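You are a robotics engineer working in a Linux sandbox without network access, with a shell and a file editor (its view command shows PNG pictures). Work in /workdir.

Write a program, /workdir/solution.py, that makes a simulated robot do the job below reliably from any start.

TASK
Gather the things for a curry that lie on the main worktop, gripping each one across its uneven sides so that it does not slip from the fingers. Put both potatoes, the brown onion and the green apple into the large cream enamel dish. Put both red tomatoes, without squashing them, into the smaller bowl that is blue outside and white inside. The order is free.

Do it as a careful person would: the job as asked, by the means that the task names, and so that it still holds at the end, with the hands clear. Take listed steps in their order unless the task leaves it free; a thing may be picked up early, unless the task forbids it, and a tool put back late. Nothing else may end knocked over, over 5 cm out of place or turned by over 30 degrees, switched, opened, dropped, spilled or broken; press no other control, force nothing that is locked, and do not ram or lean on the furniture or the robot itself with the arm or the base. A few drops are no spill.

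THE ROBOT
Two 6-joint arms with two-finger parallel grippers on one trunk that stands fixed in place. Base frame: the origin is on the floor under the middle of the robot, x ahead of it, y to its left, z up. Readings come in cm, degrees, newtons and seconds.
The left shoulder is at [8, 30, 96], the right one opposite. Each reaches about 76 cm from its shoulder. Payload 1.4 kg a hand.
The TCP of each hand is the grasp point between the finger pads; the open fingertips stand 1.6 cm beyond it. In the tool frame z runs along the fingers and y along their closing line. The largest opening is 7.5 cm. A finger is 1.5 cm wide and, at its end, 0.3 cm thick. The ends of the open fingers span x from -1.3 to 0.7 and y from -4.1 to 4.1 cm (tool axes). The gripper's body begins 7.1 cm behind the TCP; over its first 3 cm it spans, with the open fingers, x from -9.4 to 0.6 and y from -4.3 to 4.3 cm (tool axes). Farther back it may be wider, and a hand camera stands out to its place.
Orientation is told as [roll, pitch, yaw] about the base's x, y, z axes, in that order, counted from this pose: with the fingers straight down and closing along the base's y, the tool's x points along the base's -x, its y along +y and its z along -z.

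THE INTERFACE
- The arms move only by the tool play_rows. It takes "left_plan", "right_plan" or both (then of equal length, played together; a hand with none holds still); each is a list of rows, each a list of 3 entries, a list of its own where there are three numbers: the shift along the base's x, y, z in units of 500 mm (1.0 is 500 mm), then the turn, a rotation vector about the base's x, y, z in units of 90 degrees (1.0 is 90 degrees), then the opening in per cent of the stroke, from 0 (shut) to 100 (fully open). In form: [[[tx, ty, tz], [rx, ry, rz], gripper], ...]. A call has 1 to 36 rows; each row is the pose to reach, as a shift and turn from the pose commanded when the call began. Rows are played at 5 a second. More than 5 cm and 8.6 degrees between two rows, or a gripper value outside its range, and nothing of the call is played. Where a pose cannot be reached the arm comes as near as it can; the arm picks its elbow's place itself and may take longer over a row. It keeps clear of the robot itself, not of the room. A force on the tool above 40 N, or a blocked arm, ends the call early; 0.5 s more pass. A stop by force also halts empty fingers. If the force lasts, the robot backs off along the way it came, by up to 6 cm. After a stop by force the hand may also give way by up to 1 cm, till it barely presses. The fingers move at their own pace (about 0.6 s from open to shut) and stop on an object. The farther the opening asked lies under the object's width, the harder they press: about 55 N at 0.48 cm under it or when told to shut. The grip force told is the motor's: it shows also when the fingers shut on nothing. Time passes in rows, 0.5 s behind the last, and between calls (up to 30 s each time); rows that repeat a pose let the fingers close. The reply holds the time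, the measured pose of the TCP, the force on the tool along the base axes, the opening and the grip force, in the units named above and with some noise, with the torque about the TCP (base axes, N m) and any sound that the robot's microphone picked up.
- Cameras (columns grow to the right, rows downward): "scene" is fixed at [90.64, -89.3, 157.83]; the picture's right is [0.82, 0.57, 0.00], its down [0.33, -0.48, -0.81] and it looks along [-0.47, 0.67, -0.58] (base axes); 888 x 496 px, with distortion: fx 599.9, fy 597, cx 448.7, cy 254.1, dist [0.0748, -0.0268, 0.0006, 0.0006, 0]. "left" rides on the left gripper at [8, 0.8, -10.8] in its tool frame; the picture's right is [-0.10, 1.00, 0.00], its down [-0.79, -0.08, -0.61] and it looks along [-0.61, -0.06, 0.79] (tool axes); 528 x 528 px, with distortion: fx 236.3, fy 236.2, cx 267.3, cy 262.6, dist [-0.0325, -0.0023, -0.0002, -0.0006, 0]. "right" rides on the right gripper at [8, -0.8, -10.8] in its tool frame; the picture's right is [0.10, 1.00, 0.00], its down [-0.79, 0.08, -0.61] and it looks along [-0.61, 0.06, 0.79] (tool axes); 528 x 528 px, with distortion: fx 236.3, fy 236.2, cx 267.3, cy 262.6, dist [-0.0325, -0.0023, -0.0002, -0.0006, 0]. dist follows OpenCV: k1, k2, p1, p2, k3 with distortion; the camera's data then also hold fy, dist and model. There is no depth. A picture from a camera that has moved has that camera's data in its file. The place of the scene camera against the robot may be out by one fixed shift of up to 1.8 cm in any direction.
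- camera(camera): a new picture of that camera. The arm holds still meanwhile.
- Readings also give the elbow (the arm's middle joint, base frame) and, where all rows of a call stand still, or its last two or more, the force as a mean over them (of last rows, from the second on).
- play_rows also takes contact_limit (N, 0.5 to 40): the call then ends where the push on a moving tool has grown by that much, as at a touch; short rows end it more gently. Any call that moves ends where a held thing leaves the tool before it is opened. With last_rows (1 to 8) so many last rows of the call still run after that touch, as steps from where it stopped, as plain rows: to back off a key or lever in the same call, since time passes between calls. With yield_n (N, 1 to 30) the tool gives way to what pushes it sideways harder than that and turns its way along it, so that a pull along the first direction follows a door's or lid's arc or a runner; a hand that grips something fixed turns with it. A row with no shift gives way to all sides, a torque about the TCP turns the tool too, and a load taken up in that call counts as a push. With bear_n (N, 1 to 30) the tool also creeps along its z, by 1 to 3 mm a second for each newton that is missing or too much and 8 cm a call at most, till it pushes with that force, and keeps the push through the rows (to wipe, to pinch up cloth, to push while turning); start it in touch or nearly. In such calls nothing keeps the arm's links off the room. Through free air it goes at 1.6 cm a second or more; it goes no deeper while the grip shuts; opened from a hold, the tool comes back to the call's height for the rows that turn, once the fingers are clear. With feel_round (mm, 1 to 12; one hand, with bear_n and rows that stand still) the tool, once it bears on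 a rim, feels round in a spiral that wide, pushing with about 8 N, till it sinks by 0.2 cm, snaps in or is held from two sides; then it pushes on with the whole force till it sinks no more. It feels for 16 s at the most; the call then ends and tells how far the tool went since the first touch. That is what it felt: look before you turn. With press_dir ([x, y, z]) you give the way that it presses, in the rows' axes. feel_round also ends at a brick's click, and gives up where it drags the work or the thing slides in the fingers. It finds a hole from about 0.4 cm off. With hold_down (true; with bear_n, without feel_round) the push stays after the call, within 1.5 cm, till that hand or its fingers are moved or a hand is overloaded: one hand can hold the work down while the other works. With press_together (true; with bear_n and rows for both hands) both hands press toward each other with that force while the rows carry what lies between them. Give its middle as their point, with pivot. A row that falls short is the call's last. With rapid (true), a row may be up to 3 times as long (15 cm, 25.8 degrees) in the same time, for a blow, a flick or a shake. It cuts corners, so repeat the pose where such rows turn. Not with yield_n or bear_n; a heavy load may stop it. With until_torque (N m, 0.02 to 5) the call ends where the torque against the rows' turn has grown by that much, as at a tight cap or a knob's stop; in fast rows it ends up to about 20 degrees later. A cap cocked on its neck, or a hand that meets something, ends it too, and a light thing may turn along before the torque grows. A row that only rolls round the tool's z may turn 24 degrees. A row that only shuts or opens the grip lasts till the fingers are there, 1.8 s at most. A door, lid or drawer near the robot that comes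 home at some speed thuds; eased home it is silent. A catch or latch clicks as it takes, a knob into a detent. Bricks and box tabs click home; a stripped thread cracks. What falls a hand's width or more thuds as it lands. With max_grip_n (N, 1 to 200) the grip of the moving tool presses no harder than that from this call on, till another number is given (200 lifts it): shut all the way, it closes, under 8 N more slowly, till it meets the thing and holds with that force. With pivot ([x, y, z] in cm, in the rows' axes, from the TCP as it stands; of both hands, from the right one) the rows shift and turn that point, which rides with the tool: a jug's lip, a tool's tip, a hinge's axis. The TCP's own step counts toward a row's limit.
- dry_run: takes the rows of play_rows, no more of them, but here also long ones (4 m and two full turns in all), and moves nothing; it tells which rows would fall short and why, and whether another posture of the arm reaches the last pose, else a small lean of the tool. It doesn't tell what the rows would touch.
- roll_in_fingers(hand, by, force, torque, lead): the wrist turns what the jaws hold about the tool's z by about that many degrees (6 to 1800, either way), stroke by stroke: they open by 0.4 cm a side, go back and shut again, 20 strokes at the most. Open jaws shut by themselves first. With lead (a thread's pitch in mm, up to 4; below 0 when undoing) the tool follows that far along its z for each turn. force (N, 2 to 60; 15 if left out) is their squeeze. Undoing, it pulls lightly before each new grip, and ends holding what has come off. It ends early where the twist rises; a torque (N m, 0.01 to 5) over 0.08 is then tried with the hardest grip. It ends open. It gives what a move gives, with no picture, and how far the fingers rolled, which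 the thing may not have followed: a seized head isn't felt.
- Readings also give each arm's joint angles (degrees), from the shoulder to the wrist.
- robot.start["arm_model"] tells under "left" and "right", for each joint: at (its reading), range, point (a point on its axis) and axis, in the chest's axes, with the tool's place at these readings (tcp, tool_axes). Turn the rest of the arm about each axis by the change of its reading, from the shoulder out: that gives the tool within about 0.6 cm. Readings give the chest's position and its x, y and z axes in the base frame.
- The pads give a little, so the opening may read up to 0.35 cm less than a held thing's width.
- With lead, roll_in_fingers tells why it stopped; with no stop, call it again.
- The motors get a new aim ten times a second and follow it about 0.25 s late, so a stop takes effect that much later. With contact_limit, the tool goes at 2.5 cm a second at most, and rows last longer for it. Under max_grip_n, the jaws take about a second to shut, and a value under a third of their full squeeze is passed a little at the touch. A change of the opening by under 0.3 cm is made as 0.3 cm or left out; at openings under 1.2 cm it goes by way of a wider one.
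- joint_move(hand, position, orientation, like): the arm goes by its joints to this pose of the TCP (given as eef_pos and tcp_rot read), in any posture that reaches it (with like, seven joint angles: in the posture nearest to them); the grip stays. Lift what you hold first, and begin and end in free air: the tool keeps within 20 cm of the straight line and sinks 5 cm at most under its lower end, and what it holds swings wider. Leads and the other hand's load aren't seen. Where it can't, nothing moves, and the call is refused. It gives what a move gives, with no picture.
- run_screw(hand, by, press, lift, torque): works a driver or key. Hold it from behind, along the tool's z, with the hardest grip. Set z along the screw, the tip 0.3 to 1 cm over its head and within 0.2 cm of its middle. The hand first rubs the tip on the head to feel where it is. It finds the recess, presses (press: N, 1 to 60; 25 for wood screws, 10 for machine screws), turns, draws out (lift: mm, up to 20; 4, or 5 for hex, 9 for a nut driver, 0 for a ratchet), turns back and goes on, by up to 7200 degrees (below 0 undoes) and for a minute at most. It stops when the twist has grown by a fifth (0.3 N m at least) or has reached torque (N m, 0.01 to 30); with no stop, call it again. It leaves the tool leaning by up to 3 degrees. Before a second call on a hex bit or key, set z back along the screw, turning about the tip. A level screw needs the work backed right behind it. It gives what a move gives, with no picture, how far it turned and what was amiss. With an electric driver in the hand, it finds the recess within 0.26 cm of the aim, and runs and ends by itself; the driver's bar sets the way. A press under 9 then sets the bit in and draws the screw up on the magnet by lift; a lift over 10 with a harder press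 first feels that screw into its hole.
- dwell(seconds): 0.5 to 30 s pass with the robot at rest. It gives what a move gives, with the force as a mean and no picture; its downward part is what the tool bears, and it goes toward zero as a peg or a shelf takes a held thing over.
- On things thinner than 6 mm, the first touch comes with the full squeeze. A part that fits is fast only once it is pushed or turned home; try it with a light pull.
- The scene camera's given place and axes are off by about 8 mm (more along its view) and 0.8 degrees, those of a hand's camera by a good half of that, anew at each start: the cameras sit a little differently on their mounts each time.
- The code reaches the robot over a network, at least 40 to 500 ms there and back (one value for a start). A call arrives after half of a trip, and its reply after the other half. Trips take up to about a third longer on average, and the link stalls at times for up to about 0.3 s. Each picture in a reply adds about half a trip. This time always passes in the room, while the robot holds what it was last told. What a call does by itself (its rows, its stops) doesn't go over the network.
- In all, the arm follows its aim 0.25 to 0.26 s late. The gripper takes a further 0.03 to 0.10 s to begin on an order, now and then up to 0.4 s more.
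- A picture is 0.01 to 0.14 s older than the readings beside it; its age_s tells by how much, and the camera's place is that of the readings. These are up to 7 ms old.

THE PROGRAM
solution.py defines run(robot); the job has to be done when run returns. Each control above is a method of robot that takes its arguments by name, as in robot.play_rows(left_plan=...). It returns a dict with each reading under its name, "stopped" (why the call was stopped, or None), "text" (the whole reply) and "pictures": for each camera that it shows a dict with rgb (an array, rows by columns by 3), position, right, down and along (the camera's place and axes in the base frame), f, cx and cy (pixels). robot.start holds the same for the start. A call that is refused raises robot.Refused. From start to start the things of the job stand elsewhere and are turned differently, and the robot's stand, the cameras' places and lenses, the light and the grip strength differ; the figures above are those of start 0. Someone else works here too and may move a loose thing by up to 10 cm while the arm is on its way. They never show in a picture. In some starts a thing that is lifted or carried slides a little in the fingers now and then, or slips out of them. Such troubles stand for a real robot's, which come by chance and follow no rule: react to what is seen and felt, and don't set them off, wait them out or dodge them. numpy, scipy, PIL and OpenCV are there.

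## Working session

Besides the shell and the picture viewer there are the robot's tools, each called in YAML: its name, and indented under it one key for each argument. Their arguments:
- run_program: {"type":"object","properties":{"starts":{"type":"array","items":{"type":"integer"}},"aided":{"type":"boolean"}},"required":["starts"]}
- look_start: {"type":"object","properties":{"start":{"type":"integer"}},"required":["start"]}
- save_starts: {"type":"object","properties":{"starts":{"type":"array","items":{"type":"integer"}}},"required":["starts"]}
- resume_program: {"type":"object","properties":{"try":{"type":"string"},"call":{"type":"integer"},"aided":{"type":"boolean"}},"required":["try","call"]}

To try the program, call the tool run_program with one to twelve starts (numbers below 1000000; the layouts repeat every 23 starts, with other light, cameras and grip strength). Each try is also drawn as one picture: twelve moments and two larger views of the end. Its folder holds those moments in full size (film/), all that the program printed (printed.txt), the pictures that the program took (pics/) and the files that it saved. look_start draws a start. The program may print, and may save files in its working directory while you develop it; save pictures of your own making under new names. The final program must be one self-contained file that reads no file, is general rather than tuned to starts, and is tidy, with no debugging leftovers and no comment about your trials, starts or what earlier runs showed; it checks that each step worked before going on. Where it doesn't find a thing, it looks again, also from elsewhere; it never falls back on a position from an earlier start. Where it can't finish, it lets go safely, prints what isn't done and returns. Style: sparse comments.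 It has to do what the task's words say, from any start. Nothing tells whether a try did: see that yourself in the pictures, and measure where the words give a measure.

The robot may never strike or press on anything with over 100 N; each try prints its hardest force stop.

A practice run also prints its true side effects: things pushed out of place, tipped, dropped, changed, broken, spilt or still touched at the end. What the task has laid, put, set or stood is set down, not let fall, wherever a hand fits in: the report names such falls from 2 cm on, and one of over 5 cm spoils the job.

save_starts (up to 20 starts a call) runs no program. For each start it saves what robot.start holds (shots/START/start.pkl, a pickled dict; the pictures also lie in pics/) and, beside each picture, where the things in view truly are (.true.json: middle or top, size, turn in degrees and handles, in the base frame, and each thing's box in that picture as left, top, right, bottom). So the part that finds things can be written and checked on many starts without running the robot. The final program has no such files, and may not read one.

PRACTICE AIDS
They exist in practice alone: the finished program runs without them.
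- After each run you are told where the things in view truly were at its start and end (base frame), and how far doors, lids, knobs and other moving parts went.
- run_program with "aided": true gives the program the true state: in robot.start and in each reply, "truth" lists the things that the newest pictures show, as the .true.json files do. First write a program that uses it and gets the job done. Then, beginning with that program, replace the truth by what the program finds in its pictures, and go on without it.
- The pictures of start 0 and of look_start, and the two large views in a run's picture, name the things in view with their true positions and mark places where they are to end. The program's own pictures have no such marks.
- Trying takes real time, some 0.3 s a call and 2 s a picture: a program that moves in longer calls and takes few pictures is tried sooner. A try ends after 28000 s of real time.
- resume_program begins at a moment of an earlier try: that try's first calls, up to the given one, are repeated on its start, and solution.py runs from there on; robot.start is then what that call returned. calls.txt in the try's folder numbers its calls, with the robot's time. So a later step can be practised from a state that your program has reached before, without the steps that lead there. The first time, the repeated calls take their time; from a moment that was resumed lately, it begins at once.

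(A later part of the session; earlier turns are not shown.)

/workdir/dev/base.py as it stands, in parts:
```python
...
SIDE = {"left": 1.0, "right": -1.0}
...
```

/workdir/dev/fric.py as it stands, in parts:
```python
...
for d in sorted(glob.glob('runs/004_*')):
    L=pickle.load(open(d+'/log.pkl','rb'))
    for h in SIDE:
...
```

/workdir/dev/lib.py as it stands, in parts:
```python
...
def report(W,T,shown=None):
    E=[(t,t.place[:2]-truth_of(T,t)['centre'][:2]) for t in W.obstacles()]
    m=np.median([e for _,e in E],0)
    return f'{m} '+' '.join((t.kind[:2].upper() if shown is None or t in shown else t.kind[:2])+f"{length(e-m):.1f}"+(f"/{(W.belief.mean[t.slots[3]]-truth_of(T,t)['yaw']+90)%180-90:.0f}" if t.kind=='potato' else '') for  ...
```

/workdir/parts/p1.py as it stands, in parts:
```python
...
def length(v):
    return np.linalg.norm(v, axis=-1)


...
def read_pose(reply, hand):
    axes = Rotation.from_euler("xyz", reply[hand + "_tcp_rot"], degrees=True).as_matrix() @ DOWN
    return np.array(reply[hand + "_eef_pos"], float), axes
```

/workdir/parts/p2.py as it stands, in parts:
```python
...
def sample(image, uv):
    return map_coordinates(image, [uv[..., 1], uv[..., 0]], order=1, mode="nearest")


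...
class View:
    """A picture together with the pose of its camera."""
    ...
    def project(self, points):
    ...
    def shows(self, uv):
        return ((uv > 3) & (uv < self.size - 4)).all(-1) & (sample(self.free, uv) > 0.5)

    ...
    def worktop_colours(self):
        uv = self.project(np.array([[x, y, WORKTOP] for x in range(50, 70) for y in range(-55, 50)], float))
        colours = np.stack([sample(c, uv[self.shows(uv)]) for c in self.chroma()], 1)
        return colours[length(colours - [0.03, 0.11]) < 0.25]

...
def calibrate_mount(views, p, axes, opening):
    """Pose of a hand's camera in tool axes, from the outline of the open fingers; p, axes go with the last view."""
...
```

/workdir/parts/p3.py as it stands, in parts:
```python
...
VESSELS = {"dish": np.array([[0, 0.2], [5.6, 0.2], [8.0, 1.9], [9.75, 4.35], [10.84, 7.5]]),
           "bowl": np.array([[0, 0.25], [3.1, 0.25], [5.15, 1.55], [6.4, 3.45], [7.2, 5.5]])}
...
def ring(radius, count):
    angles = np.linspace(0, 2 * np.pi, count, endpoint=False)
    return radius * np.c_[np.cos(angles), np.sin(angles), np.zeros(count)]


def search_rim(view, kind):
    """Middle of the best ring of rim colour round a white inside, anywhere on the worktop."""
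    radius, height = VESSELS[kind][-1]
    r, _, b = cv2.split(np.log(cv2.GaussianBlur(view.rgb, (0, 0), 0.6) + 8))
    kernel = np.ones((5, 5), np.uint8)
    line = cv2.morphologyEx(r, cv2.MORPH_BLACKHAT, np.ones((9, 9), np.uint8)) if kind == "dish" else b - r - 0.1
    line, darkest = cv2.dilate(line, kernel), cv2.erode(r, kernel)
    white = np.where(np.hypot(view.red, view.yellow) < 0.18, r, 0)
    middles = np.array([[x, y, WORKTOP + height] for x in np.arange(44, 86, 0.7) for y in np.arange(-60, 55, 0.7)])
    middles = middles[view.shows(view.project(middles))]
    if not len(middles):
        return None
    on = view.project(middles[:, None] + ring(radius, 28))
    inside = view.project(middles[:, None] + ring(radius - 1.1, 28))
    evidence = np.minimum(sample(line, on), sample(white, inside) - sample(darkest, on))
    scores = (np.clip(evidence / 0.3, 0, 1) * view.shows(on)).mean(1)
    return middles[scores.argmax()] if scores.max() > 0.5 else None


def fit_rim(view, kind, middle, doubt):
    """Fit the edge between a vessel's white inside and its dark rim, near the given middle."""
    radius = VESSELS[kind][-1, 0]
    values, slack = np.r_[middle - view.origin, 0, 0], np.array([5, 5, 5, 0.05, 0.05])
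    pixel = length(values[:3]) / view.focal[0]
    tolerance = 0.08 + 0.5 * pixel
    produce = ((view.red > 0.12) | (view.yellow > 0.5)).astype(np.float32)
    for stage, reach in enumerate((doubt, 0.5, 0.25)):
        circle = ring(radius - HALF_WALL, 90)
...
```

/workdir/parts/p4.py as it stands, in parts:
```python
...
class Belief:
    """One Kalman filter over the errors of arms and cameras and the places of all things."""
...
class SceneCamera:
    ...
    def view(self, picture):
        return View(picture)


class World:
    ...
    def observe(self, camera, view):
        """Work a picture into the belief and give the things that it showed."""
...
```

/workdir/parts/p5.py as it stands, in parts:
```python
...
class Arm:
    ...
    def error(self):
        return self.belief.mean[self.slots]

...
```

```bash
cd /workdir && cat parts/p5.py dev/lib.py dev/t_scene.py dev/exp_common.py dev/mont.py dev/exp2.py
```

```text
# ---------------------------------------------------------------- arms

FULL_OPENING = 7.5
FRICTION_LAG = np.array([0.22, 0.5, 0.35, 0.22, 0.15, 0.3])
SWING_PLAY = 0.4
WOBBLE = variances(0.15, 0.15, 0.15, 0.25, 0.25, 0.25)
CLEAR_HEIGHT = WORKTOP + 9.5


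class Setback(Exception):
    """A step did not work out."""


def along(corners, spacing=0.9):
    corners = np.array(corners, float)
    return np.concatenate([np.linspace(a, b, int(length(b - a) / spacing) + 1, endpoint=False)
                           for a, b in zip(corners, corners[1:])] + [corners[-1:]])


def hand_spheres(hand, opening):
    """Middles (tool axes) and radii of spheres that outline the fingers, the body and the camera."""
    finger = np.r_[along([[-9, 1.3, -5.8], [-4.4, 1, -2.8], [-0.5, 0.25, 1.5], [0.65, 0.25, 1.6], [0.65, 0.75, -1.1],
                          [0.65, 2.4, -5], [0.65, 2.55, -6.8], [-4, 2.55, -6.8], [-9, 1.3, -6.8]], 1.1),
                   [[-1.5, 1.3, -2.5], [-1.2, 2.4, -5], [-3.2, 2.4, -5.2], [0.65, 0, -2], [0.65, 0, -4.5]]]
    finger = finger + [0, opening / 2, 0]
    body = np.r_[along([[0.65, -5, -6.8], [0.65, 5, -6.8]], 1.3),
                 along([[-9, -4.3, -9.5], [0.6, -4.3, -9.5], [0.6, 4.3, -9.5], [-9, 4.3, -9.5]], 2.5)]
    stick = along([[0, 0.3 * SIDE[hand], -12], [7, 0.8 * SIDE[hand], -12]])
    shell = np.r_[finger, finger * [1, -1, 1], body]
    return (np.r_[shell, stick, [[8.8, 0.9 * SIDE[hand], -11.8]]],
            np.r_[np.zeros(len(shell)), np.full(len(stick), 0.5), 1.7])


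class Arm:
    """One arm and its camera. Its part of the belief: joint offsets, play of the first joint, passing wobble."""

    def __init__(self, robot, belief, hand):
        self.robot, self.belief, self.name = robot, belief, hand
        self.reply = robot.start
        p, axes = read_pose(self.reply, hand)
        given = View(self.reply["pictures"][hand])
        self.mount = self.given_mount = axes.T @ (given.origin - p), axes.T @ given.axes
        self.white = None
        self.joints = self.aim = joints_for(hand, p, axes)[0]
        self.sag, self.slack = np.zeros(6), 0.0
        self.opening = FULL_OPENING
        self.load = self.load_place = self.load_attitude = None
        self.slots = np.r_[belief.add(np.zeros(6), self.offset_spread()),
                           belief.add([0.7 * SWING_PLAY], variances(0.2)), belief.add(np.zeros(6), WOBBLE)]

    def offset_spread(self):
        p, axes = pose_for(self.name, self.joints)
        moved = [pose_for(self.name, self.joints + step) for step in np.eye(6)]
        to_joints = np.linalg.inv(np.array([np.r_[m[0] - p, turn_between(axes, m[1])] for m in moved]).T)
        return to_joints @ variances(0.5, 0.5, 0.5, 2.8, 2.8, 2.8) @ to_joints.T + 0.4**2 * np.eye(6)

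    def true_pose(self, error):
        joints = self.joints + error[:6]
        joints[0] -= error[6] * self.slack
        p, axes = pose_for(self.name, joints)
        return p + error[7:10], rot(error[10:]) @ axes

    def camera_pose(self, error):
        p, axes = self.true_pose(error)
        return p + axes @ self.mount[0], axes @ self.mount[1]

    @property
    def error(self):
        return self.belief.mean[self.slots]

    @property
    def pose(self):
        return self.true_pose(self.error)

    @property
    def width(self):
        return self.reply[self.name + "_width"]

    def view(self, picture):
        view = View(picture)
        axes = view.axes @ self.given_mount[1].T
        self.note(view.origin - axes @ self.given_mount[0], axes)
        view.origin, view.axes = self.mount
        finger = np.r_[FINGER_OUTLINE, [[-9, 0.2, -6], [-9, 2.6, -7], [0.6, 2.6, -7]]] + [0, self.width / 2, 0]
        view.hide(finger)
        view.hide(finger * [1, -1, 1])
        view.hide(np.array(list(itertools.product((0.7, -9), (-5.5, 5.5), (-6.3, -13)))))
        return view

    def note(self, p, axes):
        joints = joints_for(self.name, p, axes)[0]
        before = pose_for(self.name, self.joints)
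        keep = np.exp(-(length(p - before[0]) + 0.3 * length(turn_between(before[1], axes))) / 20)
        self.belief.fade(self.slots[7:], keep, (1 - keep**2) * WOBBLE)
        self.slack = float(np.clip(self.slack + (joints[0] - self.joints[0]) / SWING_PLAY, -1, 1))
        self.joints = joints

    def motor_angles(self, p, axes):
        error = self.error
        joints = joints_for(self.name, p - error[7:10], rot(-error[10:]) @ axes)[0] - error[:6]
        swing = joints[0] - (self.joints[0] - error[6] * self.slack)
        joints[0] += error[6] * np.clip(self.slack + 2 * np.sign(swing) * (swing / 0.15)**2, -1, 1)
        return joints

    def play(self, aims, openings=None, **options):
        """Play joint aims as rows; gives why the call was stopped, or None."""
        p0, axes0 = pose_for(self.name, self.aim)
        rows = []
        for aim, opening in zip(aims, openings or itertools.repeat(self.opening)):
            p, axes = pose_for(self.name, aim)
            rows.append([((p - p0) / 50).tolist(), (turn_between(axes0, axes) / 90).tolist(),
                         float(np.clip(100 * opening / FULL_OPENING, 0, 100))])
            self.opening = opening
        self.reply = self.robot.play_rows(**{self.name + "_plan": rows}, **options)
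        self.note(*read_pose(self.reply, self.name))
        stopped = self.reply["stopped"]
        if not stopped and "out of reach" in self.reply["text"]:
            stopped = "out of reach"
        self.aim = self.joints + self.sag if stopped else aims[-1]
        return stopped

    def drive(self, path, step, **options):
        """Run through motor angles, easing in and out and leading each joint by its friction."""
        path = np.array([self.joints, *path])
        poses = [pose_for(self.name, q) for q in path]
        gaps = [max(length(b[0] - a[0]) / step, length(turn_between(a[1], b[1])) / 4.5, 1e-6)
                for a, b in zip(poses, poses[1:])]
        progress = np.r_[0, np.cumsum(gaps)]
        count = int(np.ceil(progress[-1])) + 1
        t = np.arange(1, count + 1) / count
        rows = np.stack([np.interp(t * t * (3 - 2 * t) * progress[-1], progress, q) for q in path.T], 1)
        lead, aims = np.clip(self.aim - self.joints - self.sag, -FRICTION_LAG, FRICTION_LAG), []
        for before, row in zip([self.joints, *rows], rows):
            lead = np.clip(lead + 4 * (row - before), -FRICTION_LAG, FRICTION_LAG)
            aims.append(row + lead + self.sag)
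        aims.append(aims[-1])
        for first in range(0, len(aims), 36):
            stopped = self.play(aims[first:first + 36], **options)
            if stopped:
                return stopped
        return None

    def go(self, poses, step=2.0, tolerance=None):
        """Move through nearby poses in free air, and home in on the last one if a tolerance is given."""
        path = [self.motor_angles(*pose) for pose in poses]
        self.run(path, step)
        for _ in range(2 if tolerance else 0):
            if length(self.pose[0] - poses[-1][0]) < tolerance:
                break
            self.run([self.motor_angles(*poses[-1])], step)

    def run(self, path, step):
        stopped = self.drive(path, step)
        short = length(pose_for(self.name, path[-1])[0] - pose_for(self.name, self.joints)[0])
        if stopped or short > 2.5:
            raise Setback(f"the {self.name} arm stopped short ({stopped or 'held back'})")
        self.sag = np.clip(self.sag + 0.4 * np.clip(path[-1] - self.joints, -1, 1), -2, 2)

    def line_to(self, p, axes):
        p0, axes0 = self.pose
        turn = turn_between(axes0, axes)
        count = int(max(length(p - p0) / 2, length(turn) / 5)) + 1
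        return [(p0 + f * (p - p0), rot(f * turn) @ axes0) for f in np.arange(1, count + 1) / count]

    def swing_to(self, p, axes):
        """Long move by the joints, with the shoulder raised wherever the hand would dip too low."""
        middles, radii = hand_spheres(self.name, FULL_OPENING)
        if self.load:
            middles, radii = np.r_[middles, [self.load_place]], np.r_[radii, 3.5]

        def lowest(q):
            at, facing = pose_for(self.name, q + self.error[:6])
            return (at[2] + middles @ facing[2] - radii).min()

        start, goal = self.joints, self.motor_angles(p, axes)
        floor = min(CLEAR_HEIGHT, lowest(start), lowest(goal))
        path = [start + f * (goal - start) for f in np.linspace(0, 1, 13)[1:]]
        for q in path[:-1]:
            for _ in range(60):
                if lowest(q) > floor - 0.2:
                    break
                q[1] -= 0.3
        self.run(path, 2.6)

    def open_to(self, opening):
        self.play([self.aim] * 2, [opening] * 2)

    def squeeze(self, force):
        self.play([self.aim] * 8, [0.0] * 8, max_grip_n=force)
import sys,pickle,glob,json,time; sys.path.insert(0,'dev')
from mont import mont
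for _f in sorted(glob.glob('parts/p*.py')): exec(compile(open(_f).read(),_f,'exec'))
np.set_printoptions(suppress=True,precision=2,linewidth=190)
NM={'enamel dish':'dish','porridge bowl':'bowl'}
def truth_of(T,t):
    c=[x for x in T if NM.get(x['name'],x['name'])==t.kind]
    return min(c,key=lambda x:length(np.array(x['centre'][:2])-t.place[:2])) if c else None
def report(W,T,shown=None):
    E=[(t,t.place[:2]-truth_of(T,t)['centre'][:2]) for t in W.obstacles()]
    m=np.median([e for _,e in E],0)
    return f'{m} '+' '.join((t.kind[:2].upper() if shown is None or t in shown else t.kind[:2])+f"{length(e-m):.1f}"+(f"/{(W.belief.mean[t.slots[3]]-truth_of(T,t)['yaw']+90)%180-90:.0f}" if t.kind=='potato' else '') for t,e in E)+' MISSING '*(len(E)<8)+' '.join(t.kind for t in W.vessels+W.produce if not t.known)
exec(open('dev/lib.py').read())
for d in sorted(glob.glob('shots/*'),key=lambda s:int(s[6:])):
    if len(sys.argv)>1 and int(d[6:])<int(sys.argv[1]): continue
    s=pickle.load(open(d+'/start.pkl','rb'));T=json.load(open(d+'/pics/000_scene.true.json'))['things']
    B=Belief();W=World(B);c=SceneCamera(B,s['pictures']['scene']);t0=time.time()
    W.observe(c,c.view(s['pictures']['scene']));print(d[6:],f'{time.time()-t0:.1f}s',report(W,T))

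import pickle, time
class Rec:
    def __init__(s, robot):
        s.r = robot; s.log = [("start", {}, robot.start)]; s.start = robot.start; s.Refused = robot.Refused
    def __getattr__(s, n):
        f = getattr(s.r, n)
        def g(**k):
            o = f(**k); s.log.append((n, k, o)); return o
        return g
    def save(s):
        pickle.dump(s.log, open("log.pkl", "wb"))

class A:
    def __init__(s, robot, hand):
        s.robot, s.hand, s.last, s.open = robot, hand, robot.start, 100
    def go(s, p, R, open=None, step=3.0, hold=1, **kw):
        p0, R0 = pose_of(s.last, s.hand)
        if open is not None: s.open = open
        d = np.array(p, float) - p0; v = turn_between(R0, R)
        n = int(max(1, np.ceil(np.linalg.norm(d) / step), np.ceil(np.linalg.norm(v) / 7)))
        rows = [[list(d * min(1, (i + 1) / n) / 50), list(v * min(1, (i + 1) / n) / 90), s.open] for i in range(n + hold)]
        s.last = s.robot.play_rows(**{s.hand + "_plan": rows}, **kw)
        p1, R1 = pose_of(s.last, s.hand)
        print(s.hand, "t", s.last["time"], "err", np.round(p1 - p, 2), np.round(turn_between(R, R1), 1), "F", s.last[s.hand + "_contact_force"], "w", s.last[s.hand + "_width"], s.last[s.hand + "_grip_force"], s.last["stopped"], list(s.last["pictures"]))
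        return s.last
    def grip(s, open, n=3, **kw):
        s.open = open
        s.last = s.robot.play_rows(**{s.hand + "_plan": [[[0, 0, 0], [0, 0, 0], open]] * n}, **kw)
        print(s.hand, "grip", s.last[s.hand + "_width"], s.last[s.hand + "_grip_force"], s.last[s.hand + "_contact_force"], s.last["stopped"])
        return s.last
    def swing(s, p, R, **kw):
        p0, R0 = pose_of(s.last, s.hand)
        q0, q1 = ik(s.hand, p0, R0)[0], ik(s.hand, p, R)[0]
        n = int(max(2, np.ceil(np.linalg.norm(p - p0) / 3.0), np.ceil(np.linalg.norm(turn_between(R0, R)) / 6), np.abs(q1-q0).max()/6))
        rows = []
        for i in range(n + 1):
            pi, Ri = fk(s.hand, q0 + (q1 - q0) * min(1, (i + 1) / n))
            rows.append([list((pi - p0) / 50), list(turn_between(R0, Ri) / 90), s.open])
        s.last = s.robot.play_rows(**{s.hand + "_plan": rows}, **kw)
        if np.linalg.norm(pose_of(s.last, s.hand)[0] - p) > 1.5: print(s.last["text"])
        return s.last
import sys,cv2,numpy as np
def mont(ims,cols,scale=1.0,labels=None):
    ims=[cv2.resize(i,None,fx=scale,fy=scale,interpolation=cv2.INTER_AREA if scale<1 else cv2.INTER_CUBIC) for i in ims]
    h=max(i.shape[0] for i in ims);w=max(i.shape[1] for i in ims)
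    rows=(len(ims)+cols-1)//cols
    o=np.zeros((rows*h,cols*w,3),np.uint8)
    for k,i in enumerate(ims):
        i=np.ascontiguousarray(i)
        if labels: cv2.putText(i,str(labels[k]),(4,14),0,0.5,(0,255,255),1)
        o[k//cols*h:k//cols*h+i.shape[0],k%cols*w:k%cols*w+i.shape[1]]=i
    return o
if __name__=='__main__':
    out,cols,scale=sys.argv[1],int(sys.argv[2]),float(sys.argv[3])
    fs=sys.argv[4:]
    cv2.imwrite(out,mont([cv2.imread(f) for f in fs],cols,scale,[f.replace('pics/','')[-28:] for f in fs]))

def run(robot):
    robot = Rec(robot)
    try:
        for hand in SIDE:
            a = A(robot, hand); sg = SIDE[hand]
            p, R = pose_of(robot.start, hand)
            o = np.array([6, 30 * sg, 0.0])
            def at(az, r, z, tilt, roll=0, dh=0):
                return o + [r * np.cos(np.radians(az)), r * np.sin(np.radians(az)), z], tool_axes(az + dh, tilt, roll)
            u = (p - o) * [1, 1, 0]; u /= np.linalg.norm(u)
            r = a.go(o + u * 27 + [0, 0, 99], R)
            for k, c in enumerate([(0, 30, 112, 27), (-30*sg, 32, 112, 27), (-15*sg, 32, 112, 27), (-15*sg, 32, 103, 12), (-35*sg, 42, 104, 25), (-25*sg, 44, 106, 42), (-20*sg, 42, 106, 28, -40*sg), (-10*sg, 50, 106, 33, -70*sg), (-30*sg, 42, 106, 28, 25*sg), (-15*sg, 32, 112, 27)]):
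                r = a.swing(*at(*c))
                robot.camera(camera=hand)
            for g in (50, 5):
                r = a.grip(g)
                robot.camera(camera=hand)
        robot.camera(camera="scene")
    finally:
        robot.save()
```

View /workdir/start0/pics/000_scene.png

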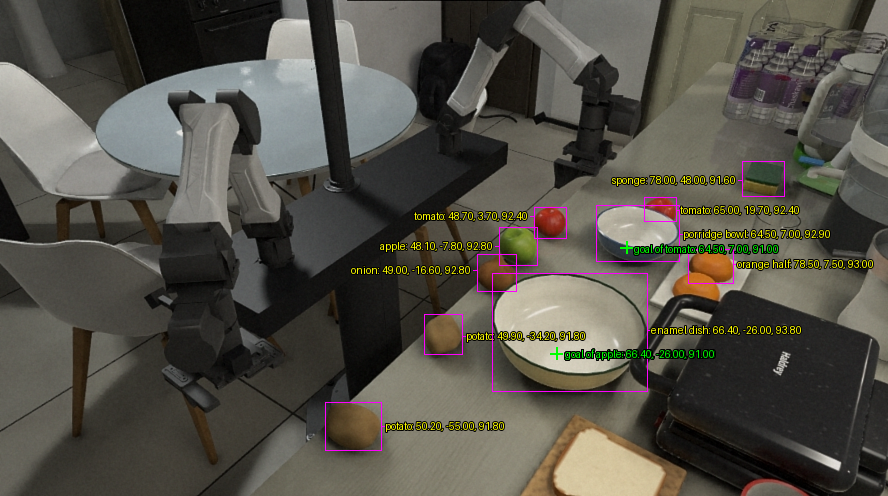

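```bash
cd /workdir && cat dev/t2.py; python3 -c "
import json
T=json.load(open('shots/0/pics/000_scene.true.json'))
for t in T['things']: print(t)
"
```

```text
exec(open('dev/lib.py').read())
ims=[]
for d in [1,4,8,9,11,13,19,24,26,29,34,38]:
    s=pickle.load(open(f'shots/{d}/start.pkl','rb'));T=json.load(open(f'shots/{d}/pics/000_scene.true.json'))['things']
    B=Belief();W=World(B);c=SceneCamera(B,s['pictures']['scene']);v=c.view(s['pictures']['scene']);v.balance(c.white)
    t=[x for x in T if x['name']=='porridge bowl'][0];m=search_rim(v,'bowl');f=fit_rim(v,'bowl',np.r_[t['centre'][:2],95.5],1.8)
    print(d,m,t['centre'],f and (f.coverage,f.values[:3]+v.origin))
    b=t['box'];u=(b[0]+b[2])//2;w=(b[1]+b[3])//2
    r,_,bl=cv2.split(np.log(cv2.GaussianBlur(v.rgb,(0,0),0.6)+8))
    ims.append(np.r_[np.clip(v.rgb[w-35:w+35,u-50:u+50,::-1],0,255),np.clip((bl-r)[w-35:w+35,u-50:u+50,None].repeat(3,2)*500,0,255)].astype(np.uint8))
cv2.imwrite('pics/m8.png',mont(ims,6,2.4))
{'name': 'potato', 'centre': [49.9, -34.2, 91.8], 'size': [8.2, 6.0, 5.0], 'yaw': -64.0, 'tilt': 25, 'foot_top_z': [87.6, 96.1], 'box': [424, 314, 462, 354]}
{'name': 'enamel dish', 'centre': [66.4, -26.0, 93.8], 'size': [22.0, 21.4, 7.6], 'yaw': 90.0, 'tilt': 0, 'foot_top_z': [90.0, 97.6], 'box': [492, 273, 647, 391]}
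{'name': 'onion', 'centre': [49.0, -16.6, 92.8], 'size': [6.8, 6.8, 6.6], 'yaw': -9.0, 'tilt': 22, 'foot_top_z': [88.1, 97.6], 'box': [477, 254, 516, 291]}
{'name': 'potato', 'centre': [50.2, -55.0, 91.8], 'size': [8.2, 6.0, 5.0], 'yaw': -7.0, 'tilt': 25, 'foot_top_z': [87.6, 96.1], 'box': [325, 402, 381, 450]}
{'name': 'apple', 'centre': [48.1, -7.8, 92.8], 'size': [7.0, 7.0, 6.6], 'yaw': 90.0, 'tilt': 18, 'foot_top_z': [88.2, 97.4], 'box': [499, 227, 537, 265]}
{'name': 'tomato', 'centre': [48.7, 3.7, 92.4], 'corners': [[46.0, 2.3, 92.6], [50.2, 1.0, 92.0], [51.4, 5.1, 92.1], [47.1, 6.4, 92.7]], 'top_z': 94.9, 'box': [534, 207, 566, 238]}
{'name': 'porridge bowl', 'centre': [64.5, 7.0, 92.9], 'size': [14.8, 14.4, 5.7], 'yaw': 90.0, 'tilt': 0, 'foot_top_z': [90.0, 95.7], 'box': [596, 205, 679, 261]}
{'name': 'tomato', 'centre': [65.0, 19.7, 92.4], 'corners': [[62.6, 21.7, 92.3], [63.1, 17.2, 92.1], [67.1, 17.4, 92.7], [67.0, 21.9, 92.2]], 'top_z': 94.9, 'box': [644, 197, 676, 221]}
{'name': 'worktop top drawer', 'centre': [74.7, 24.2, 78.8], 'handles': [[45.8, 24.2, 81.0]], 'moves': 'slides', 'axis': [-1.0, 0.0, 0.0], 'now': 0.0, 'shut_open': [0.0, 54.0]}
{'name': 'sponge', 'centre': [78.0, 48.0, 91.6], 'corners': [[74.6, 52.2, 90.3], [75.4, 43.3, 90.3], [81.4, 43.8, 91.7], [80.6, 52.7, 92.9]], 'top_z': 93.2, 'box': [742, 161, 784, 196]}
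{'name': 'worktop third drawer', 'centre': [74.7, 24.2, 64.8], 'handles': [[45.8, 24.2, 67.0]], 'moves': 'slides', 'axis': [-1.0, 0.0, 0.0], 'now': 0.0, 'shut_open': [0.0, 54.0]}
{'name': 'orange half', 'centre': [78.5, 7.5, 93.0], 'size': [7.4, 7.4, 3.6], 'yaw': 90.0, 'tilt': 0, 'foot_top_z': [91.2, 94.8], 'box': [688, 249, 733, 283]}
```

```bash
cd /workdir && python3 - <<'E'
import re
s=open('parts/p3.py').read()
a=s.index('def search_rim'); b=s.index('def fit_rim')
new='''def search_rim(view, kind):
    """Middle of the best ring of rim colour round a white inside, anywhere on the worktop."""
    radius, height = VESSELS[kind][-1]
    middles = np.array([[x, y, WORKTOP + height] for x in np.arange(44, 86, 0.6) for y in np.arange(-60, 55, 0.6)])
    middles = middles[view.shows(view.project(middles))]
    if not len(middles):
        return None
    r, _, b = cv2.split(np.log(cv2.GaussianBlur(view.rgb, (0, 0), 0.6) + 8))
    kernel = np.ones((5, 5), np.uint8)
    on, inside = (view.project(middles[:, None] + ring(size, 28)) for size in (radius, radius - 1.5))
    white = np.where(np.hypot(view.red, view.yellow) < 0.18, r, 0)
    if kind == "dish":
        line = sample(cv2.dilate(cv2.morphologyEx(r, cv2.MORPH_BLACKHAT, np.ones((9, 9), np.uint8)), kernel), on)
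    else:
        line = 2.5 * (sample(cv2.dilate(b - r, kernel), on) - sample(b - r, inside) - 0.03)
    evidence = np.minimum(line, sample(white, inside) - sample(cv2.erode(r, kernel), on))
    scores = (np.clip(evidence / 0.3, 0, 1) * view.shows(on)).mean(1)
    return middles[scores.argmax()] if scores.max() > 0.5 else None


'''
open('parts/p3.py','w').write(s[:a]+new+s[b:])
E
python3 dev/t_scene.py
```

```text
0 0.8s [0.65 0.74] DI0.0 BO0.3 PO0.4/5 PO0.3/5 ON0.5 AP0.2 TO0.2 TO0.3
1 0.7s [-0.78  0.32] DI0.1 BO0.2 PO0.4/-0 PO0.3/11 ON0.5 AP0.2 TO0.3 TO0.4
2 0.7s [0.16 0.84] DI0.2 BO0.2 PO0.0/-4 PO0.3/22 ON0.3 AP0.2 TO0.3 TO0.0
3 0.8s [1.27 1.26] DI0.3 BO0.3 PO0.6/-2 PO1.0/-17 ON0.2 AP0.1 TO0.5 TO0.3
4 0.8s [0.28 0.24] DI0.1 BO0.0 PO0.1/0 PO0.1/-3 ON0.2 AP0.1 TO0.0 TO0.1
5 0.7s [-0.32  0.18] DI0.2 BO0.2 PO0.3/1 PO0.4/16 ON0.2 AP0.1 TO0.4 TO0.3
6 1.0s [-0.34  1.19] DI0.2 BO0.3 PO0.7/9 PO0.4/12 ON0.0 AP0.1 TO0.2 TO0.5
7 0.8s [-1.02 -0.07] DI0.2 BO0.5 PO0.5/-14 PO0.4/6 ON0.2 AP0.2 TO0.4 TO0.8
8 0.8s [ 0.43 -0.89] DI0.4 BO0.1 PO0.7/2 PO0.6/2 ON0.1 AP0.2 TO0.2 TO0.6
9 0.9s [ 0.76 -0.43] DI0.3 BO0.2 PO0.4/7 PO0.7/15 ON0.4 AP0.5 TO0.3 MISSING tomato
11 0.7s [ 1.05 -0.33] DI0.2 BO0.2 PO0.7/6 PO0.3/5 ON0.0 AP0.1 TO0.2 TO0.4
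12 0.7s [ 0.18 -0.12] DI0.0 BO0.0 PO0.0/15 PO0.2/-3 ON0.5 AP0.1 TO0.0 TO0.0
13 0.9s [0.45 0.22] DI0.1 BO0.4 PO0.2/-12 PO0.2/14 ON0.4 AP0.4 TO0.3 TO0.6
14 0.8s [-1.82 -0.73] DI0.6 BO0.4 PO1.0/-5 PO0.7/12 ON0.5 AP0.1 TO0.1 TO1.1
15 0.8s [ 0.27 -0.64] DI0.0 BO0.0 PO0.3/10 PO0.1/2 ON0.1 AP0.1 TO0.0 TO0.1
16 0.8s [-1.17  1.2 ] DI0.0 BO0.2 PO0.3/7 PO0.5/-19 ON0.1 AP0.0 TO0.3 TO0.2
17 0.7s [-0.29  0.03] DI0.1 BO0.1 PO0.2/-11 PO0.3/-6 ON0.3 AP0.1 TO0.2 TO0.1
18 0.9s [0.7  0.04] DI0.0 BO0.4 PO0.3/4 PO0.2/4 ON0.4 AP0.2 TO0.3 TO0.5
19 0.8s [-0.31 -2.03] DI0.1 BO0.3 PO0.1/8 PO0.2/-1 ON0.0 AP0.3 TO0.0 TO0.6
20 0.8s [ 0.52 -1.65] DI0.0 BO0.0 PO0.2/-3 PO0.2/19 ON0.3 AP0.2 TO0.2 TO0.3
21 0.6s [-1.24 -0.2 ] DI0.2 BO0.1 PO0.5/-1 PO0.4/-6 ON0.2 AP0.1 TO0.1 TO0.0
22 0.6s [ 1.14 -1.27] DI0.3 BO0.2 PO0.3/2 PO0.4/19 ON0.1 AP0.0 TO0.2 TO0.4
23 0.8s [0.15 0.47] DI0.2 BO0.1 PO0.6/-1 PO0.9/-17 ON0.1 AP0.0 TO0.2 TO0.1
24 0.9s [ 0.16 -0.23] DI0.1 BO0.1 PO0.2/-3 PO0.1/-1 ON0.3 AP0.3 TO0.3 TO0.1
25 0.8s [-0.46 -0.51] DI0.1 BO0.2 PO0.2/-4 PO0.1/4 ON0.2 AP0.1 TO0.1 TO0.5
26 0.8s [-0.81 -0.74] DI0.1 BO0.3 PO0.3/10 ON0.3 AP0.1 TO0.3 TO0.4 MISSING potato
27 0.7s [1.02 0.26] DI0.1 BO0.5 PO0.3/12 PO0.2/15 ON0.2 AP0.2 TO0.4 TO0.9
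28 0.8s [-0.53 -0.63] DI0.3 BO0.1 PO0.6/-4 PO0.3/2 ON0.1 AP0.1 TO0.4 TO0.3
29 0.8s [-1.19  1.35] DI0.3 BO0.0 PO0.3/7 PO0.3/11 ON0.1 AP0.1 TO0.1 TO0.1
30 0.7s [-0.56 -1.01] DI0.2 BO0.0 PO0.4/-11 PO0.5/36 ON0.0 AP0.0 TO0.1 TO0.0
31 0.8s [-1.09 -0.69] DI0.2 BO0.1 PO0.1/4 PO0.0/2 ON0.4 AP0.2 TO0.1 TO0.0
32 0.9s [0.17 1.3 ] DI0.0 BO0.2 PO0.3/-9 PO1.1/31 ON0.2 AP0.0 TO0.3 TO0.2
34 0.8s [-0.5  -0.79] DI0.0 BO0.2 PO0.6/9 PO0.3/-4 ON0.1 AP0.1 TO0.3 TO0.1
35 0.8s [0.29 0.69] DI0.1 BO0.1 PO0.1/-3 PO0.2/-4 ON0.5 AP0.0 TO0.0 TO0.1
36 0.8s [-0.04 -0.67] DI0.0 BO0.2 PO0.1/10 PO0.0/-11 ON0.4 AP0.3 TO0.4 TO0.4
37 0.7s [ 0.9  -0.37] DI0.2 BO0.1 PO0.3/2 PO0.1/10 ON0.3 AP0.1 TO0.1 TO0.4
38 0.8s [-0.74 -1.09] DI0.1 BO0.1 PO0.5/11 PO0.1/8 ON0.1 AP0.2 TO0.1 TO0.3
39 0.9s [ 0.44 -0.39] DI0.1 BO0.6 PO0.0/-6 PO0.5/4 ON0.2 AP0.7 TO0.6 TO1.1
```

```bash
cd /workdir && cat > dev/t_hand.py <<'E'
exec(open('dev/lib.py').read())
class R: pass
for d in sys.argv[1:]:
    L=pickle.load(open(d+'/log.pkl','rb')); r=R(); r.start=L[0][2]
    T=[]
    for n,k,o in L:
        for x in o.get('truth',[]):
            if not any(y['name']==x['name'] and length(np.array(y['centre'])-x['centre'])<1 for y in T): T.append(x)
    B=Belief();W=World(B);c=SceneCamera(B,r.start['pictures']['scene'])
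    W.observe(c,c.view(r.start['pictures']['scene']));print(d,report(W,T))
    for hand in SIDE:
        a=Arm(r,B,hand); pics=[]; last=None
        for n,k,o in L:
            if n=='play_rows' and hand+'_plan' in k: last=o
            if n=='camera' and k['camera']==hand: pics.append((last,o['pictures'][hand]))
        vs=[View(p) for _,p in pics[:2]]
        a.white=np.median(np.concatenate([v.worktop_colours() for v in vs]),0)
        a.mount=calibrate_mount(vs,*read_pose(pics[1][0],hand),pics[1][0][hand+'_width'])
        for rep,p in pics[:10]:
            a.reply=rep; t0=time.time(); v=a.view(p); sh=W.observe(a,v)
            print(hand[0],f'{time.time()-t0:.1f}s',a.error[:7],report(W,T,sh))
E
python3 dev/t_hand.py runs/004_start3 runs/004_start4 runs/004_start12 runs/004_start22
```

```text
runs/004_start3 [1.27 1.26] DI0.3 BO0.3 PO0.6/-2 PO1.0/-17 ON0.2 AP0.1 TO0.5 TO0.3
l 0.4s [-0.65  2.7  -2.34  2.57  1.83 -0.72  0.27] [0.52 0.54] DI0.4 BO0.3 po0.6/-2 po1.1/-17 ON0.2 AP0.1 TO0.5 TO0.3
l 0.4s [-0.27  1.73 -1.33  2.57  1.54 -1.42  0.37] [-0.2   0.44] DI0.3 BO0.2 po0.5/-2 po0.9/-17 ON0.1 AP0.1 TO0.4 TO0.2
l 0.8s [-0.26  1.43 -0.9   2.36  1.58 -1.42  0.3 ] [-0.29  0.51] DI0.3 BO0.2 PO0.3/2 PO0.8/-17 ON0.1 AP0.1 TO0.3 TO0.3
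l 0.2s [-0.11  1.4  -1.03  2.54  1.41 -1.63  0.29] [-0.41  0.5 ] di0.3 BO0.2 PO0.2/4 PO0.8/-16 ON0.1 ap0.1 TO0.3 TO0.2
l 0.2s [-0.04  1.08 -0.59  2.38  1.31 -1.8   0.28] [-0.58  0.55] DI0.2 BO0.2 po0.2/4 po0.8/-16 ON0.1 AP0.1 to0.3 TO0.3
l 0.2s [ 0.04  0.85 -0.23  2.27  1.29 -1.94  0.24] [-0.67  0.68] DI0.1 BO0.3 PO0.1/6 PO0.7/-14 ON0.0 AP0.2 TO0.4 TO0.4
l 0.2s [ 0.05  0.76 -0.1   2.17  1.25 -1.97  0.25] [-0.67  0.73] DI0.1 BO0.3 po0.1/6 PO0.6/-13 on0.1 AP0.2 TO0.5 TO0.4
l 0.3s [-0.04  0.7  -0.08  2.23  1.3  -1.81  0.25] [-0.67  0.72] DI0.1 BO0.3 po0.1/6 po0.6/-13 on0.1 ap0.2 TO0.4 TO0.4
l 0.2s [-0.05  0.73 -0.07  2.21  1.35 -1.84  0.26] [-0.68  0.66] DI0.1 BO0.2 PO0.2/8 PO0.7/-13 ON0.0 AP0.2 TO0.4 TO0.4
l 0.8s [-0.03  0.6   0.12  2.11  1.33 -1.85  0.25] [-0.7   0.69] DI0.1 BO0.2 PO0.1/10 PO0.6/-12 ON0.0 AP0.2 TO0.4 TO0.3
r 0.3s [ 1.28 -2.18  1.52 -1.18 -0.36 -1.05  0.27] [-0.66  0.38] DI0.3 BO0.2 PO0.1/11 PO0.6/-13 ON0.1 AP0.1 to0.3 to0.2
r 0.2s [ 1.78 -1.06  0.94 -1.71 -0.42 -1.08  0.15] [-0.26  0.64] DI0.4 BO0.4 PO0.1/13 po0.8/-13 ON0.2 AP0.1 to0.5 TO0.3
r 0.2s [ 1.77 -1.16  1.   -1.72 -0.47 -1.12  0.1 ] [-0.24  0.63] DI0.4 BO0.4 PO0.1/13 po0.8/-13 ON0.2 AP0.1 TO0.6 TO0.4
r 0.2s [ 1.65 -1.23  1.1  -1.82 -0.39 -0.98  0.11] [-0.26  0.6 ] DI0.4 bo0.4 PO0.1/13 PO0.6/-14 ON0.1 AP0.1 TO0.7 TO0.4
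r 0.2s [ 1.64 -0.72  0.55 -1.58 -0.36 -0.89  0.14] [-0.15  0.71] DI0.4 BO0.5 po0.1/13 po0.6/-14 ON0.2 AP0.1 to0.8 to0.4
r 0.2s [ 1.53 -0.57  0.32 -1.38 -0.31 -0.73  0.12] [-0.15  0.62] DI0.5 BO0.6 po0.2/13 po0.7/-14 ON0.1 AP0.1 TO0.8 TO0.4
r 0.1s [ 1.53 -0.62  0.37 -1.41 -0.28 -0.72  0.13] [-0.1   0.64] DI0.4 BO0.6 PO0.1/12 po0.6/-14 ON0.2 AP0.1 TO0.8 to0.5
r 0.1s [ 1.52 -0.41  0.08 -1.3  -0.24 -0.64  0.13] [0.   0.71] DI0.5 BO0.6 PO0.2/14 po0.6/-14 ON0.2 ap0.1 to0.9 to0.5
r 0.1s [ 1.48 -0.35  0.07 -1.34 -0.26 -0.58  0.16] [0.01 0.71] DI0.5 BO0.6 PO0.2/15 po0.7/-14 ON0.2 AP0.1 TO0.9 TO0.5
r 0.1s [ 1.45 -0.24 -0.07 -1.34 -0.19 -0.53  0.18] [0.05 0.73] DI0.5 BO0.7 PO0.2/15 po0.7/-14 ON0.2 AP0.1 TO0.9 TO0.5
runs/004_start4 [0.28 0.24] DI0.1 BO0.0 PO0.1/0 PO0.1/-3 ON0.2 AP0.1 TO0.0 TO0.1
l 0.2s [ 0.03 -4.13  3.08 -3.65  0.91  1.73  0.29] [-0.1 -0.2] DI0.1 BO0.0 po0.0/0 po0.1/-3 on0.2 AP0.1 TO0.1 TO0.1
l 0.2s [-1.17 -2.26  1.92 -4.68  1.42  2.74  0.24] [ 1.04 -0.57] DI0.0 BO0.0 PO0.1/0 PO0.0/-1 ON0.4 AP0.1 TO0.1 TO0.2
l 0.2s [-0.98 -2.13  1.69 -4.54  1.36  2.63  0.09] [ 1.07 -0.66] DI0.0 BO0.0 PO0.1/-2 PO0.1/-1 ON0.4 AP0.1 TO0.2 TO0.2
l 0.1s [-1.06 -1.89  1.34 -4.36  1.4   2.69  0.1 ] [ 1.09 -0.7 ] di0.1 BO0.1 PO0.1/-2 PO0.2/-1 ON0.4 ap0.1 TO0.2 TO0.2
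l 0.2s [-1.28 -1.27  0.81 -4.38  1.39  2.89  0.09] [ 1.32 -0.89] DI0.1 BO0.1 PO0.3/-2 PO0.3/-1 ON0.3 AP0.1 TO0.2 to0.2
l 0.2s [-1.33 -1.3   0.84 -4.36  1.43  2.98  0.08] [ 1.3  -0.88] di0.1 BO0.1 PO0.2/-2 po0.3/-1 ON0.3 AP0.1 TO0.2 to0.2
l 0.2s [-1.32 -1.29  0.86 -4.43  1.41  2.97  0.09] [ 1.33 -0.88] DI0.1 BO0.1 po0.3/-2 po0.3/-1 on0.3 AP0.1 TO0.2 to0.2
l 0.2s [-1.27 -0.78  0.31 -4.33  1.38  2.91  0.1 ] [ 1.53 -0.93] DI0.1 BO0.1 po0.2/-2 po0.3/-1 on0.4 AP0.1 TO0.2 TO0.3
l 0.2s [-1.26 -0.77  0.27 -4.26  1.36  2.9   0.1 ] [ 1.52 -0.95] DI0.1 BO0.1 PO0.3/-5 PO0.3/1 ON0.4 AP0.1 TO0.2 to0.3
l 0.2s [-1.26 -0.61  0.02 -4.18  1.34  2.89  0.11] [ 1.57 -1.  ] DI0.1 BO0.1 PO0.3/-6 PO0.3/1 ON0.4 AP0.1 TO0.2 TO0.3
r 0.2s [-1.65  0.13 -1.34 -1.14  0.43 -2.17  0.35] [ 1.17 -1.08] DI0.1 BO0.2 PO0.2/-6 PO0.1/-5 ON0.4 AP0.1 to0.3 to0.5
r 0.2s [-1.29  0.3  -1.67 -0.73  0.19 -2.53  0.34] [ 1.21 -0.98] DI0.1 BO0.2 po0.2/-6 PO0.1/-10 ON0.4 AP0.1 TO0.4 TO0.5
r 0.2s [-1.34  0.42 -1.94 -0.59  0.08 -2.71  0.14] [ 1.23 -0.93] DI0.1 BO0.2 PO0.2/-7 PO0.2/-12 ON0.4 AP0.0 TO0.3 TO0.5
r 0.4s [-1.22  0.35 -1.75 -0.7  -0.08 -2.88  0.12] [ 1.25 -0.84] DI0.1 bo0.2 PO0.2/-6 PO0.3/-16 ON0.4 AP0.0 TO0.3 TO0.5
r 0.1s [-0.98  0.82 -2.22 -0.55 -0.14 -3.    0.11] [ 1.39 -0.68] DI0.1 BO0.1 po0.1/-6 po0.3/-16 ON0.4 AP0.0 TO0.3 TO0.4
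r 0.1s [-0.98  0.67 -1.9  -0.73 -0.12 -2.99  0.13] [ 1.37 -0.68] DI0.1 BO0.2 po0.1/-6 po0.3/-16 ON0.4 AP0.0 TO0.3 TO0.5
r 0.1s [-1.01  0.51 -1.65 -0.89 -0.08 -2.97  0.14] [ 1.32 -0.71] DI0.1 BO0.2 po0.1/-6 PO0.3/-15 ON0.4 AP0.0 to0.3 to0.5
r 0.1s [-0.96  0.33 -1.34 -1.09 -0.09 -3.08  0.14] [ 1.2  -0.73] DI0.1 BO0.3 po0.1/-6 PO0.3/-5 ON0.4 AP0.0 to0.4 to0.6
r 0.2s [-0.95  0.45 -1.47 -1.   -0.13 -3.08  0.16] [ 1.22 -0.7 ] DI0.1 BO0.3 po0.1/-6 PO0.2/-8 ON0.4 AP0.0 TO0.4 TO0.6
r 0.2s [-0.93  0.58 -1.66 -0.96 -0.12 -3.08  0.17] [ 1.27 -0.67] DI0.1 BO0.3 PO0.1/-6 PO0.2/-11 ON0.4 AP0.0 TO0.3 TO0.6
runs/004_start12 [ 0.18 -0.12] DI0.0 BO0.0 PO0.0/15 PO0.2/-3 ON0.5 AP0.1 TO0.0 TO0.0
l 0.3s [ 0.41  2.38 -1.95  2.46 -1.06 -1.02  0.28] [ 0.07 -0.18] DI0.1 bo0.1 po0.0/15 po0.2/-3 ON0.3 AP0.1 TO0.1 TO0.1
l 0.4s [ 0.32  1.74 -1.99  3.48 -0.89 -0.95  0.28] [-0.46 -0.4 ] di0.1 bo0.1 po0.1/15 po0.3/-3 ON0.3 AP0.1 TO0.1 TO0.2
l 0.3s [ 0.29  1.5  -1.68  3.2  -0.74 -0.81  0.16] [-0.32 -0.45] DI0.1 BO0.1 PO0.1/21 po0.3/-3 ON0.2 ap0.1 TO0.1 TO0.2
l 0.1s [ 0.27  1.53 -1.9   3.43 -0.66 -0.77  0.17] [-0.37 -0.34] di0.1 BO0.1 PO0.1/21 po0.3/-3 ON0.3 ap0.1 to0.1 TO0.1
l 0.1s [ 0.32  1.55 -1.99  3.56 -0.7  -0.92  0.17] [-0.45 -0.37] di0.1 BO0.1 po0.1/21 po0.3/-3 ON0.3 AP0.1 to0.1 TO0.1
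l 0.1s [ 0.3   1.38 -1.69  3.5  -0.62 -0.83  0.16] [-0.53 -0.26] di0.1 BO0.1 PO0.1/21 po0.2/-3 ON0.3 AP0.1 TO0.0 TO0.1
l 0.1s [ 0.28  1.05 -1.07  3.04 -0.59 -0.82  0.17] [-0.58 -0.23] DI0.1 BO0.1 po0.0/21 po0.2/-3 ON0.3 AP0.1 TO0.0 TO0.2
l 0.2s [ 0.18  0.89 -0.91  3.08 -0.5  -0.65  0.17] [-0.65 -0.16] DI0.1 BO0.1 po0.0/21 po0.2/-3 on0.3 AP0.1 TO0.1 TO0.2
l 0.2s [ 0.17  0.86 -0.83  3.02 -0.47 -0.67  0.17] [-0.64 -0.17] DI0.0 bo0.1 PO0.0/21 po0.2/-3 ON0.3 AP0.1 TO0.2 TO0.1
l 0.4s [ 0.18  0.86 -0.83  2.99 -0.49 -0.69  0.17] [-0.6  -0.19] DI0.0 BO0.1 PO0.1/23 po0.2/-3 ON0.3 ap0.1 TO0.1 TO0.1
r 0.2s [ 0.91  1.61 -1.83  2.75 -1.55  2.35  0.28] [-0.45  0.03] DI0.1 BO0.2 PO0.0/11 PO0.2/8 ON0.3 AP0.1 TO0.3 TO0.0
r 0.2s [ 1.04  1.52 -2.13  3.37 -1.98  2.19  0.31] [-0.61 -0.1 ] DI0.0 BO0.1 PO0.1/6 po0.2/8 ON0.3 AP0.1 to0.2 TO0.1
r 0.4s [ 1.02  1.3  -1.87  3.26 -2.01  2.07  0.21] [-0.67 -0.13] DI0.0 BO0.1 PO0.1/4 po0.2/8 ON0.3 AP0.1 TO0.2 TO0.1
r 0.3s [ 1.    1.29 -1.82  3.22 -2.01  2.05  0.2 ] [-0.7  -0.12] di0.0 bo0.1 po0.1/4 po0.1/8 ON0.3 AP0.1 to0.2 to0.1
r 0.2s [ 0.9   1.23 -1.84  3.41 -2.06  2.15  0.22] [-0.77 -0.21] DI0.0 BO0.1 PO0.2/4 po0.1/8 ON0.2 AP0.1 TO0.2 TO0.2
r 0.2s [ 0.8   1.06 -1.44  3.15 -2.03  2.3   0.2 ] [-0.78 -0.24] DI0.1 BO0.1 PO0.3/0 po0.1/8 ON0.2 AP0.2 TO0.2 TO0.1
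r 0.2s [ 0.86  0.94 -1.29  3.06 -2.1   2.22  0.2 ] [-0.79 -0.27] DI0.1 BO0.1 PO0.3/2 po0.1/8 ON0.2 AP0.2 TO0.3 TO0.1
r 0.2s [ 0.94  0.82 -1.16  3.03 -2.17  2.14  0.2 ] [-0.84 -0.27] DI0.0 BO0.1 PO0.2/7 po0.1/8 ON0.3 AP0.2 to0.3 TO0.1
r 0.2s [ 0.94  0.9  -1.22  3.06 -2.23  2.14  0.22] [-0.85 -0.26] DI0.0 BO0.1 PO0.2/5 po0.1/8 ON0.3 AP0.1 TO0.3 TO0.1
r 0.4s [ 0.91  0.9  -1.21  3.02 -2.18  2.16  0.23] [-0.83 -0.27] DI0.1 BO0.1 PO0.2/3 po0.1/8 ON0.3 AP0.1 TO0.3 TO0.1
runs/004_start22 [ 1.14 -1.27] DI0.3 BO0.2 PO0.3/2 PO0.4/19 ON0.1 AP0.0 TO0.2 TO0.4
l 0.3s [ 0.88  1.52 -1.21  1.27 -1.61  1.81  0.28] [-0.02 -0.41] DI0.2 BO0.1 po0.2/2 po0.3/19 ON0.1 AP0.1 TO0.1 TO0.3
l 0.2s [ 0.46  0.96 -0.91  1.63 -1.2   2.23  0.29] [-0.2  -0.57] DI0.1 BO0.1 po0.1/2 po0.3/19 ON0.1 AP0.2 TO0.1 TO0.2
l 0.3s [ 0.44  0.6  -0.55  1.5  -1.19  2.13  0.21] [-0.17 -0.69] DI0.2 BO0.2 PO0.3/1 PO0.0/17 ON0.1 AP0.4 TO0.1 TO0.1
l 0.1s [ 0.38  0.72 -0.95  1.86 -1.1   2.27  0.2 ] [-0.26 -0.67] di0.2 BO0.1 PO0.5/1 PO0.1/12 ON0.1 ap0.3 TO0.2 to0.1
l 0.1s [ 0.33  0.8  -0.91  1.76 -1.12  2.24  0.18] [-0.27 -0.73] DI0.1 BO0.1 po0.5/1 po0.1/12 ON0.1 AP0.4 TO0.1 to0.1
l 0.2s [ 0.27  0.31 -0.2   1.5  -1.23  2.24  0.17] [-0.39 -0.86] di0.1 BO0.1 PO0.8/1 PO0.2/8 ON0.1 AP0.5 TO0.3 TO0.1
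l 0.4s [ 0.34  0.35 -0.11  1.35 -1.29  2.2   0.18] [-0.45 -0.82] DI0.1 BO0.1 po0.8/1 po0.1/8 ON0.2 AP0.4 TO0.3 TO0.1
l 0.3s [ 0.21  0.46 -0.31  1.47 -1.16  2.4   0.19] [-0.39 -0.75] DI0.1 BO0.1 po0.9/1 po0.2/8 on0.1 AP0.3 TO0.3 TO0.2
l 0.2s [ 0.23  0.49 -0.35  1.5  -1.1   2.36  0.21] [-0.34 -0.77] DI0.1 bo0.1 PO0.8/1 PO0.2/5 ON0.2 AP0.4 TO0.2 TO0.1
l 0.5s [ 0.23  0.42 -0.24  1.41 -1.1   2.37  0.21] [-0.32 -0.77] DI0.2 BO0.2 PO0.8/1 po0.2/5 ON0.2 AP0.3 TO0.2 TO0.1
r 0.2s [-1.1   2.15 -2.67  3.27  1.71  2.31  0.27] [-0.26 -0.42] DI0.1 BO0.2 PO0.6/-1 PO0.0/-5 ON0.2 AP0.1 TO0.0 TO0.1
r 0.1s [-0.63  1.46 -1.94  3.38  1.22  1.67  0.31] [-0.35 -0.4 ] DI0.2 BO0.2 po0.4/-0 PO0.1/-10 ON0.2 AP0.0 TO0.0 to0.2
r 0.3s [-0.8   1.24 -1.66  3.25  1.33  1.73  0.21] [-0.41 -0.43] DI0.2 bo0.2 PO0.3/-3 PO0.1/-12 ON0.2 AP0.0 TO0.1 TO0.3
r 0.3s [-0.82  1.08 -1.51  3.24  1.3   1.64  0.19] [-0.48 -0.46] di0.2 bo0.2 PO0.3/-4 PO0.1/-13 ON0.2 ap0.0 TO0.1 TO0.3
r 0.2s [-0.7   1.43 -1.84  3.36  1.22  1.6   0.21] [-0.39 -0.37] DI0.2 BO0.2 po0.4/-4 PO0.1/-14 ON0.3 AP0.0 TO0.1 to0.3
r 0.2s [-0.76  1.22 -1.45  3.15  1.27  1.67  0.21] [-0.41 -0.37] DI0.2 BO0.2 po0.4/-4 PO0.2/-17 ON0.3 AP0.0 TO0.1 TO0.4
r 0.1s [-0.75  1.07 -1.16  2.9   1.29  1.67  0.21] [-0.41 -0.34] DI0.2 BO0.2 po0.4/-4 PO0.2/-13 ON0.2 AP0.1 TO0.1 TO0.4
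r 0.2s [-0.69  0.87 -0.92  2.84  1.24  1.55  0.21] [-0.43 -0.35] DI0.2 BO0.3 po0.3/-4 PO0.2/-4 ON0.2 AP0.1 to0.1 to0.4
r 0.2s [-0.69  0.92 -0.98  2.88  1.19  1.56  0.23] [-0.42 -0.34] DI0.2 BO0.3 po0.3/-4 PO0.2/-6 ON0.2 AP0.1 TO0.1 TO0.4
r 0.4s [-0.71  0.9  -0.95  2.84  1.23  1.57  0.23] [-0.43 -0.34] DI0.2 bo0.3 PO0.4/-6 PO0.2/-10 ON0.2 AP0.1 TO0.1 TO0.4
```

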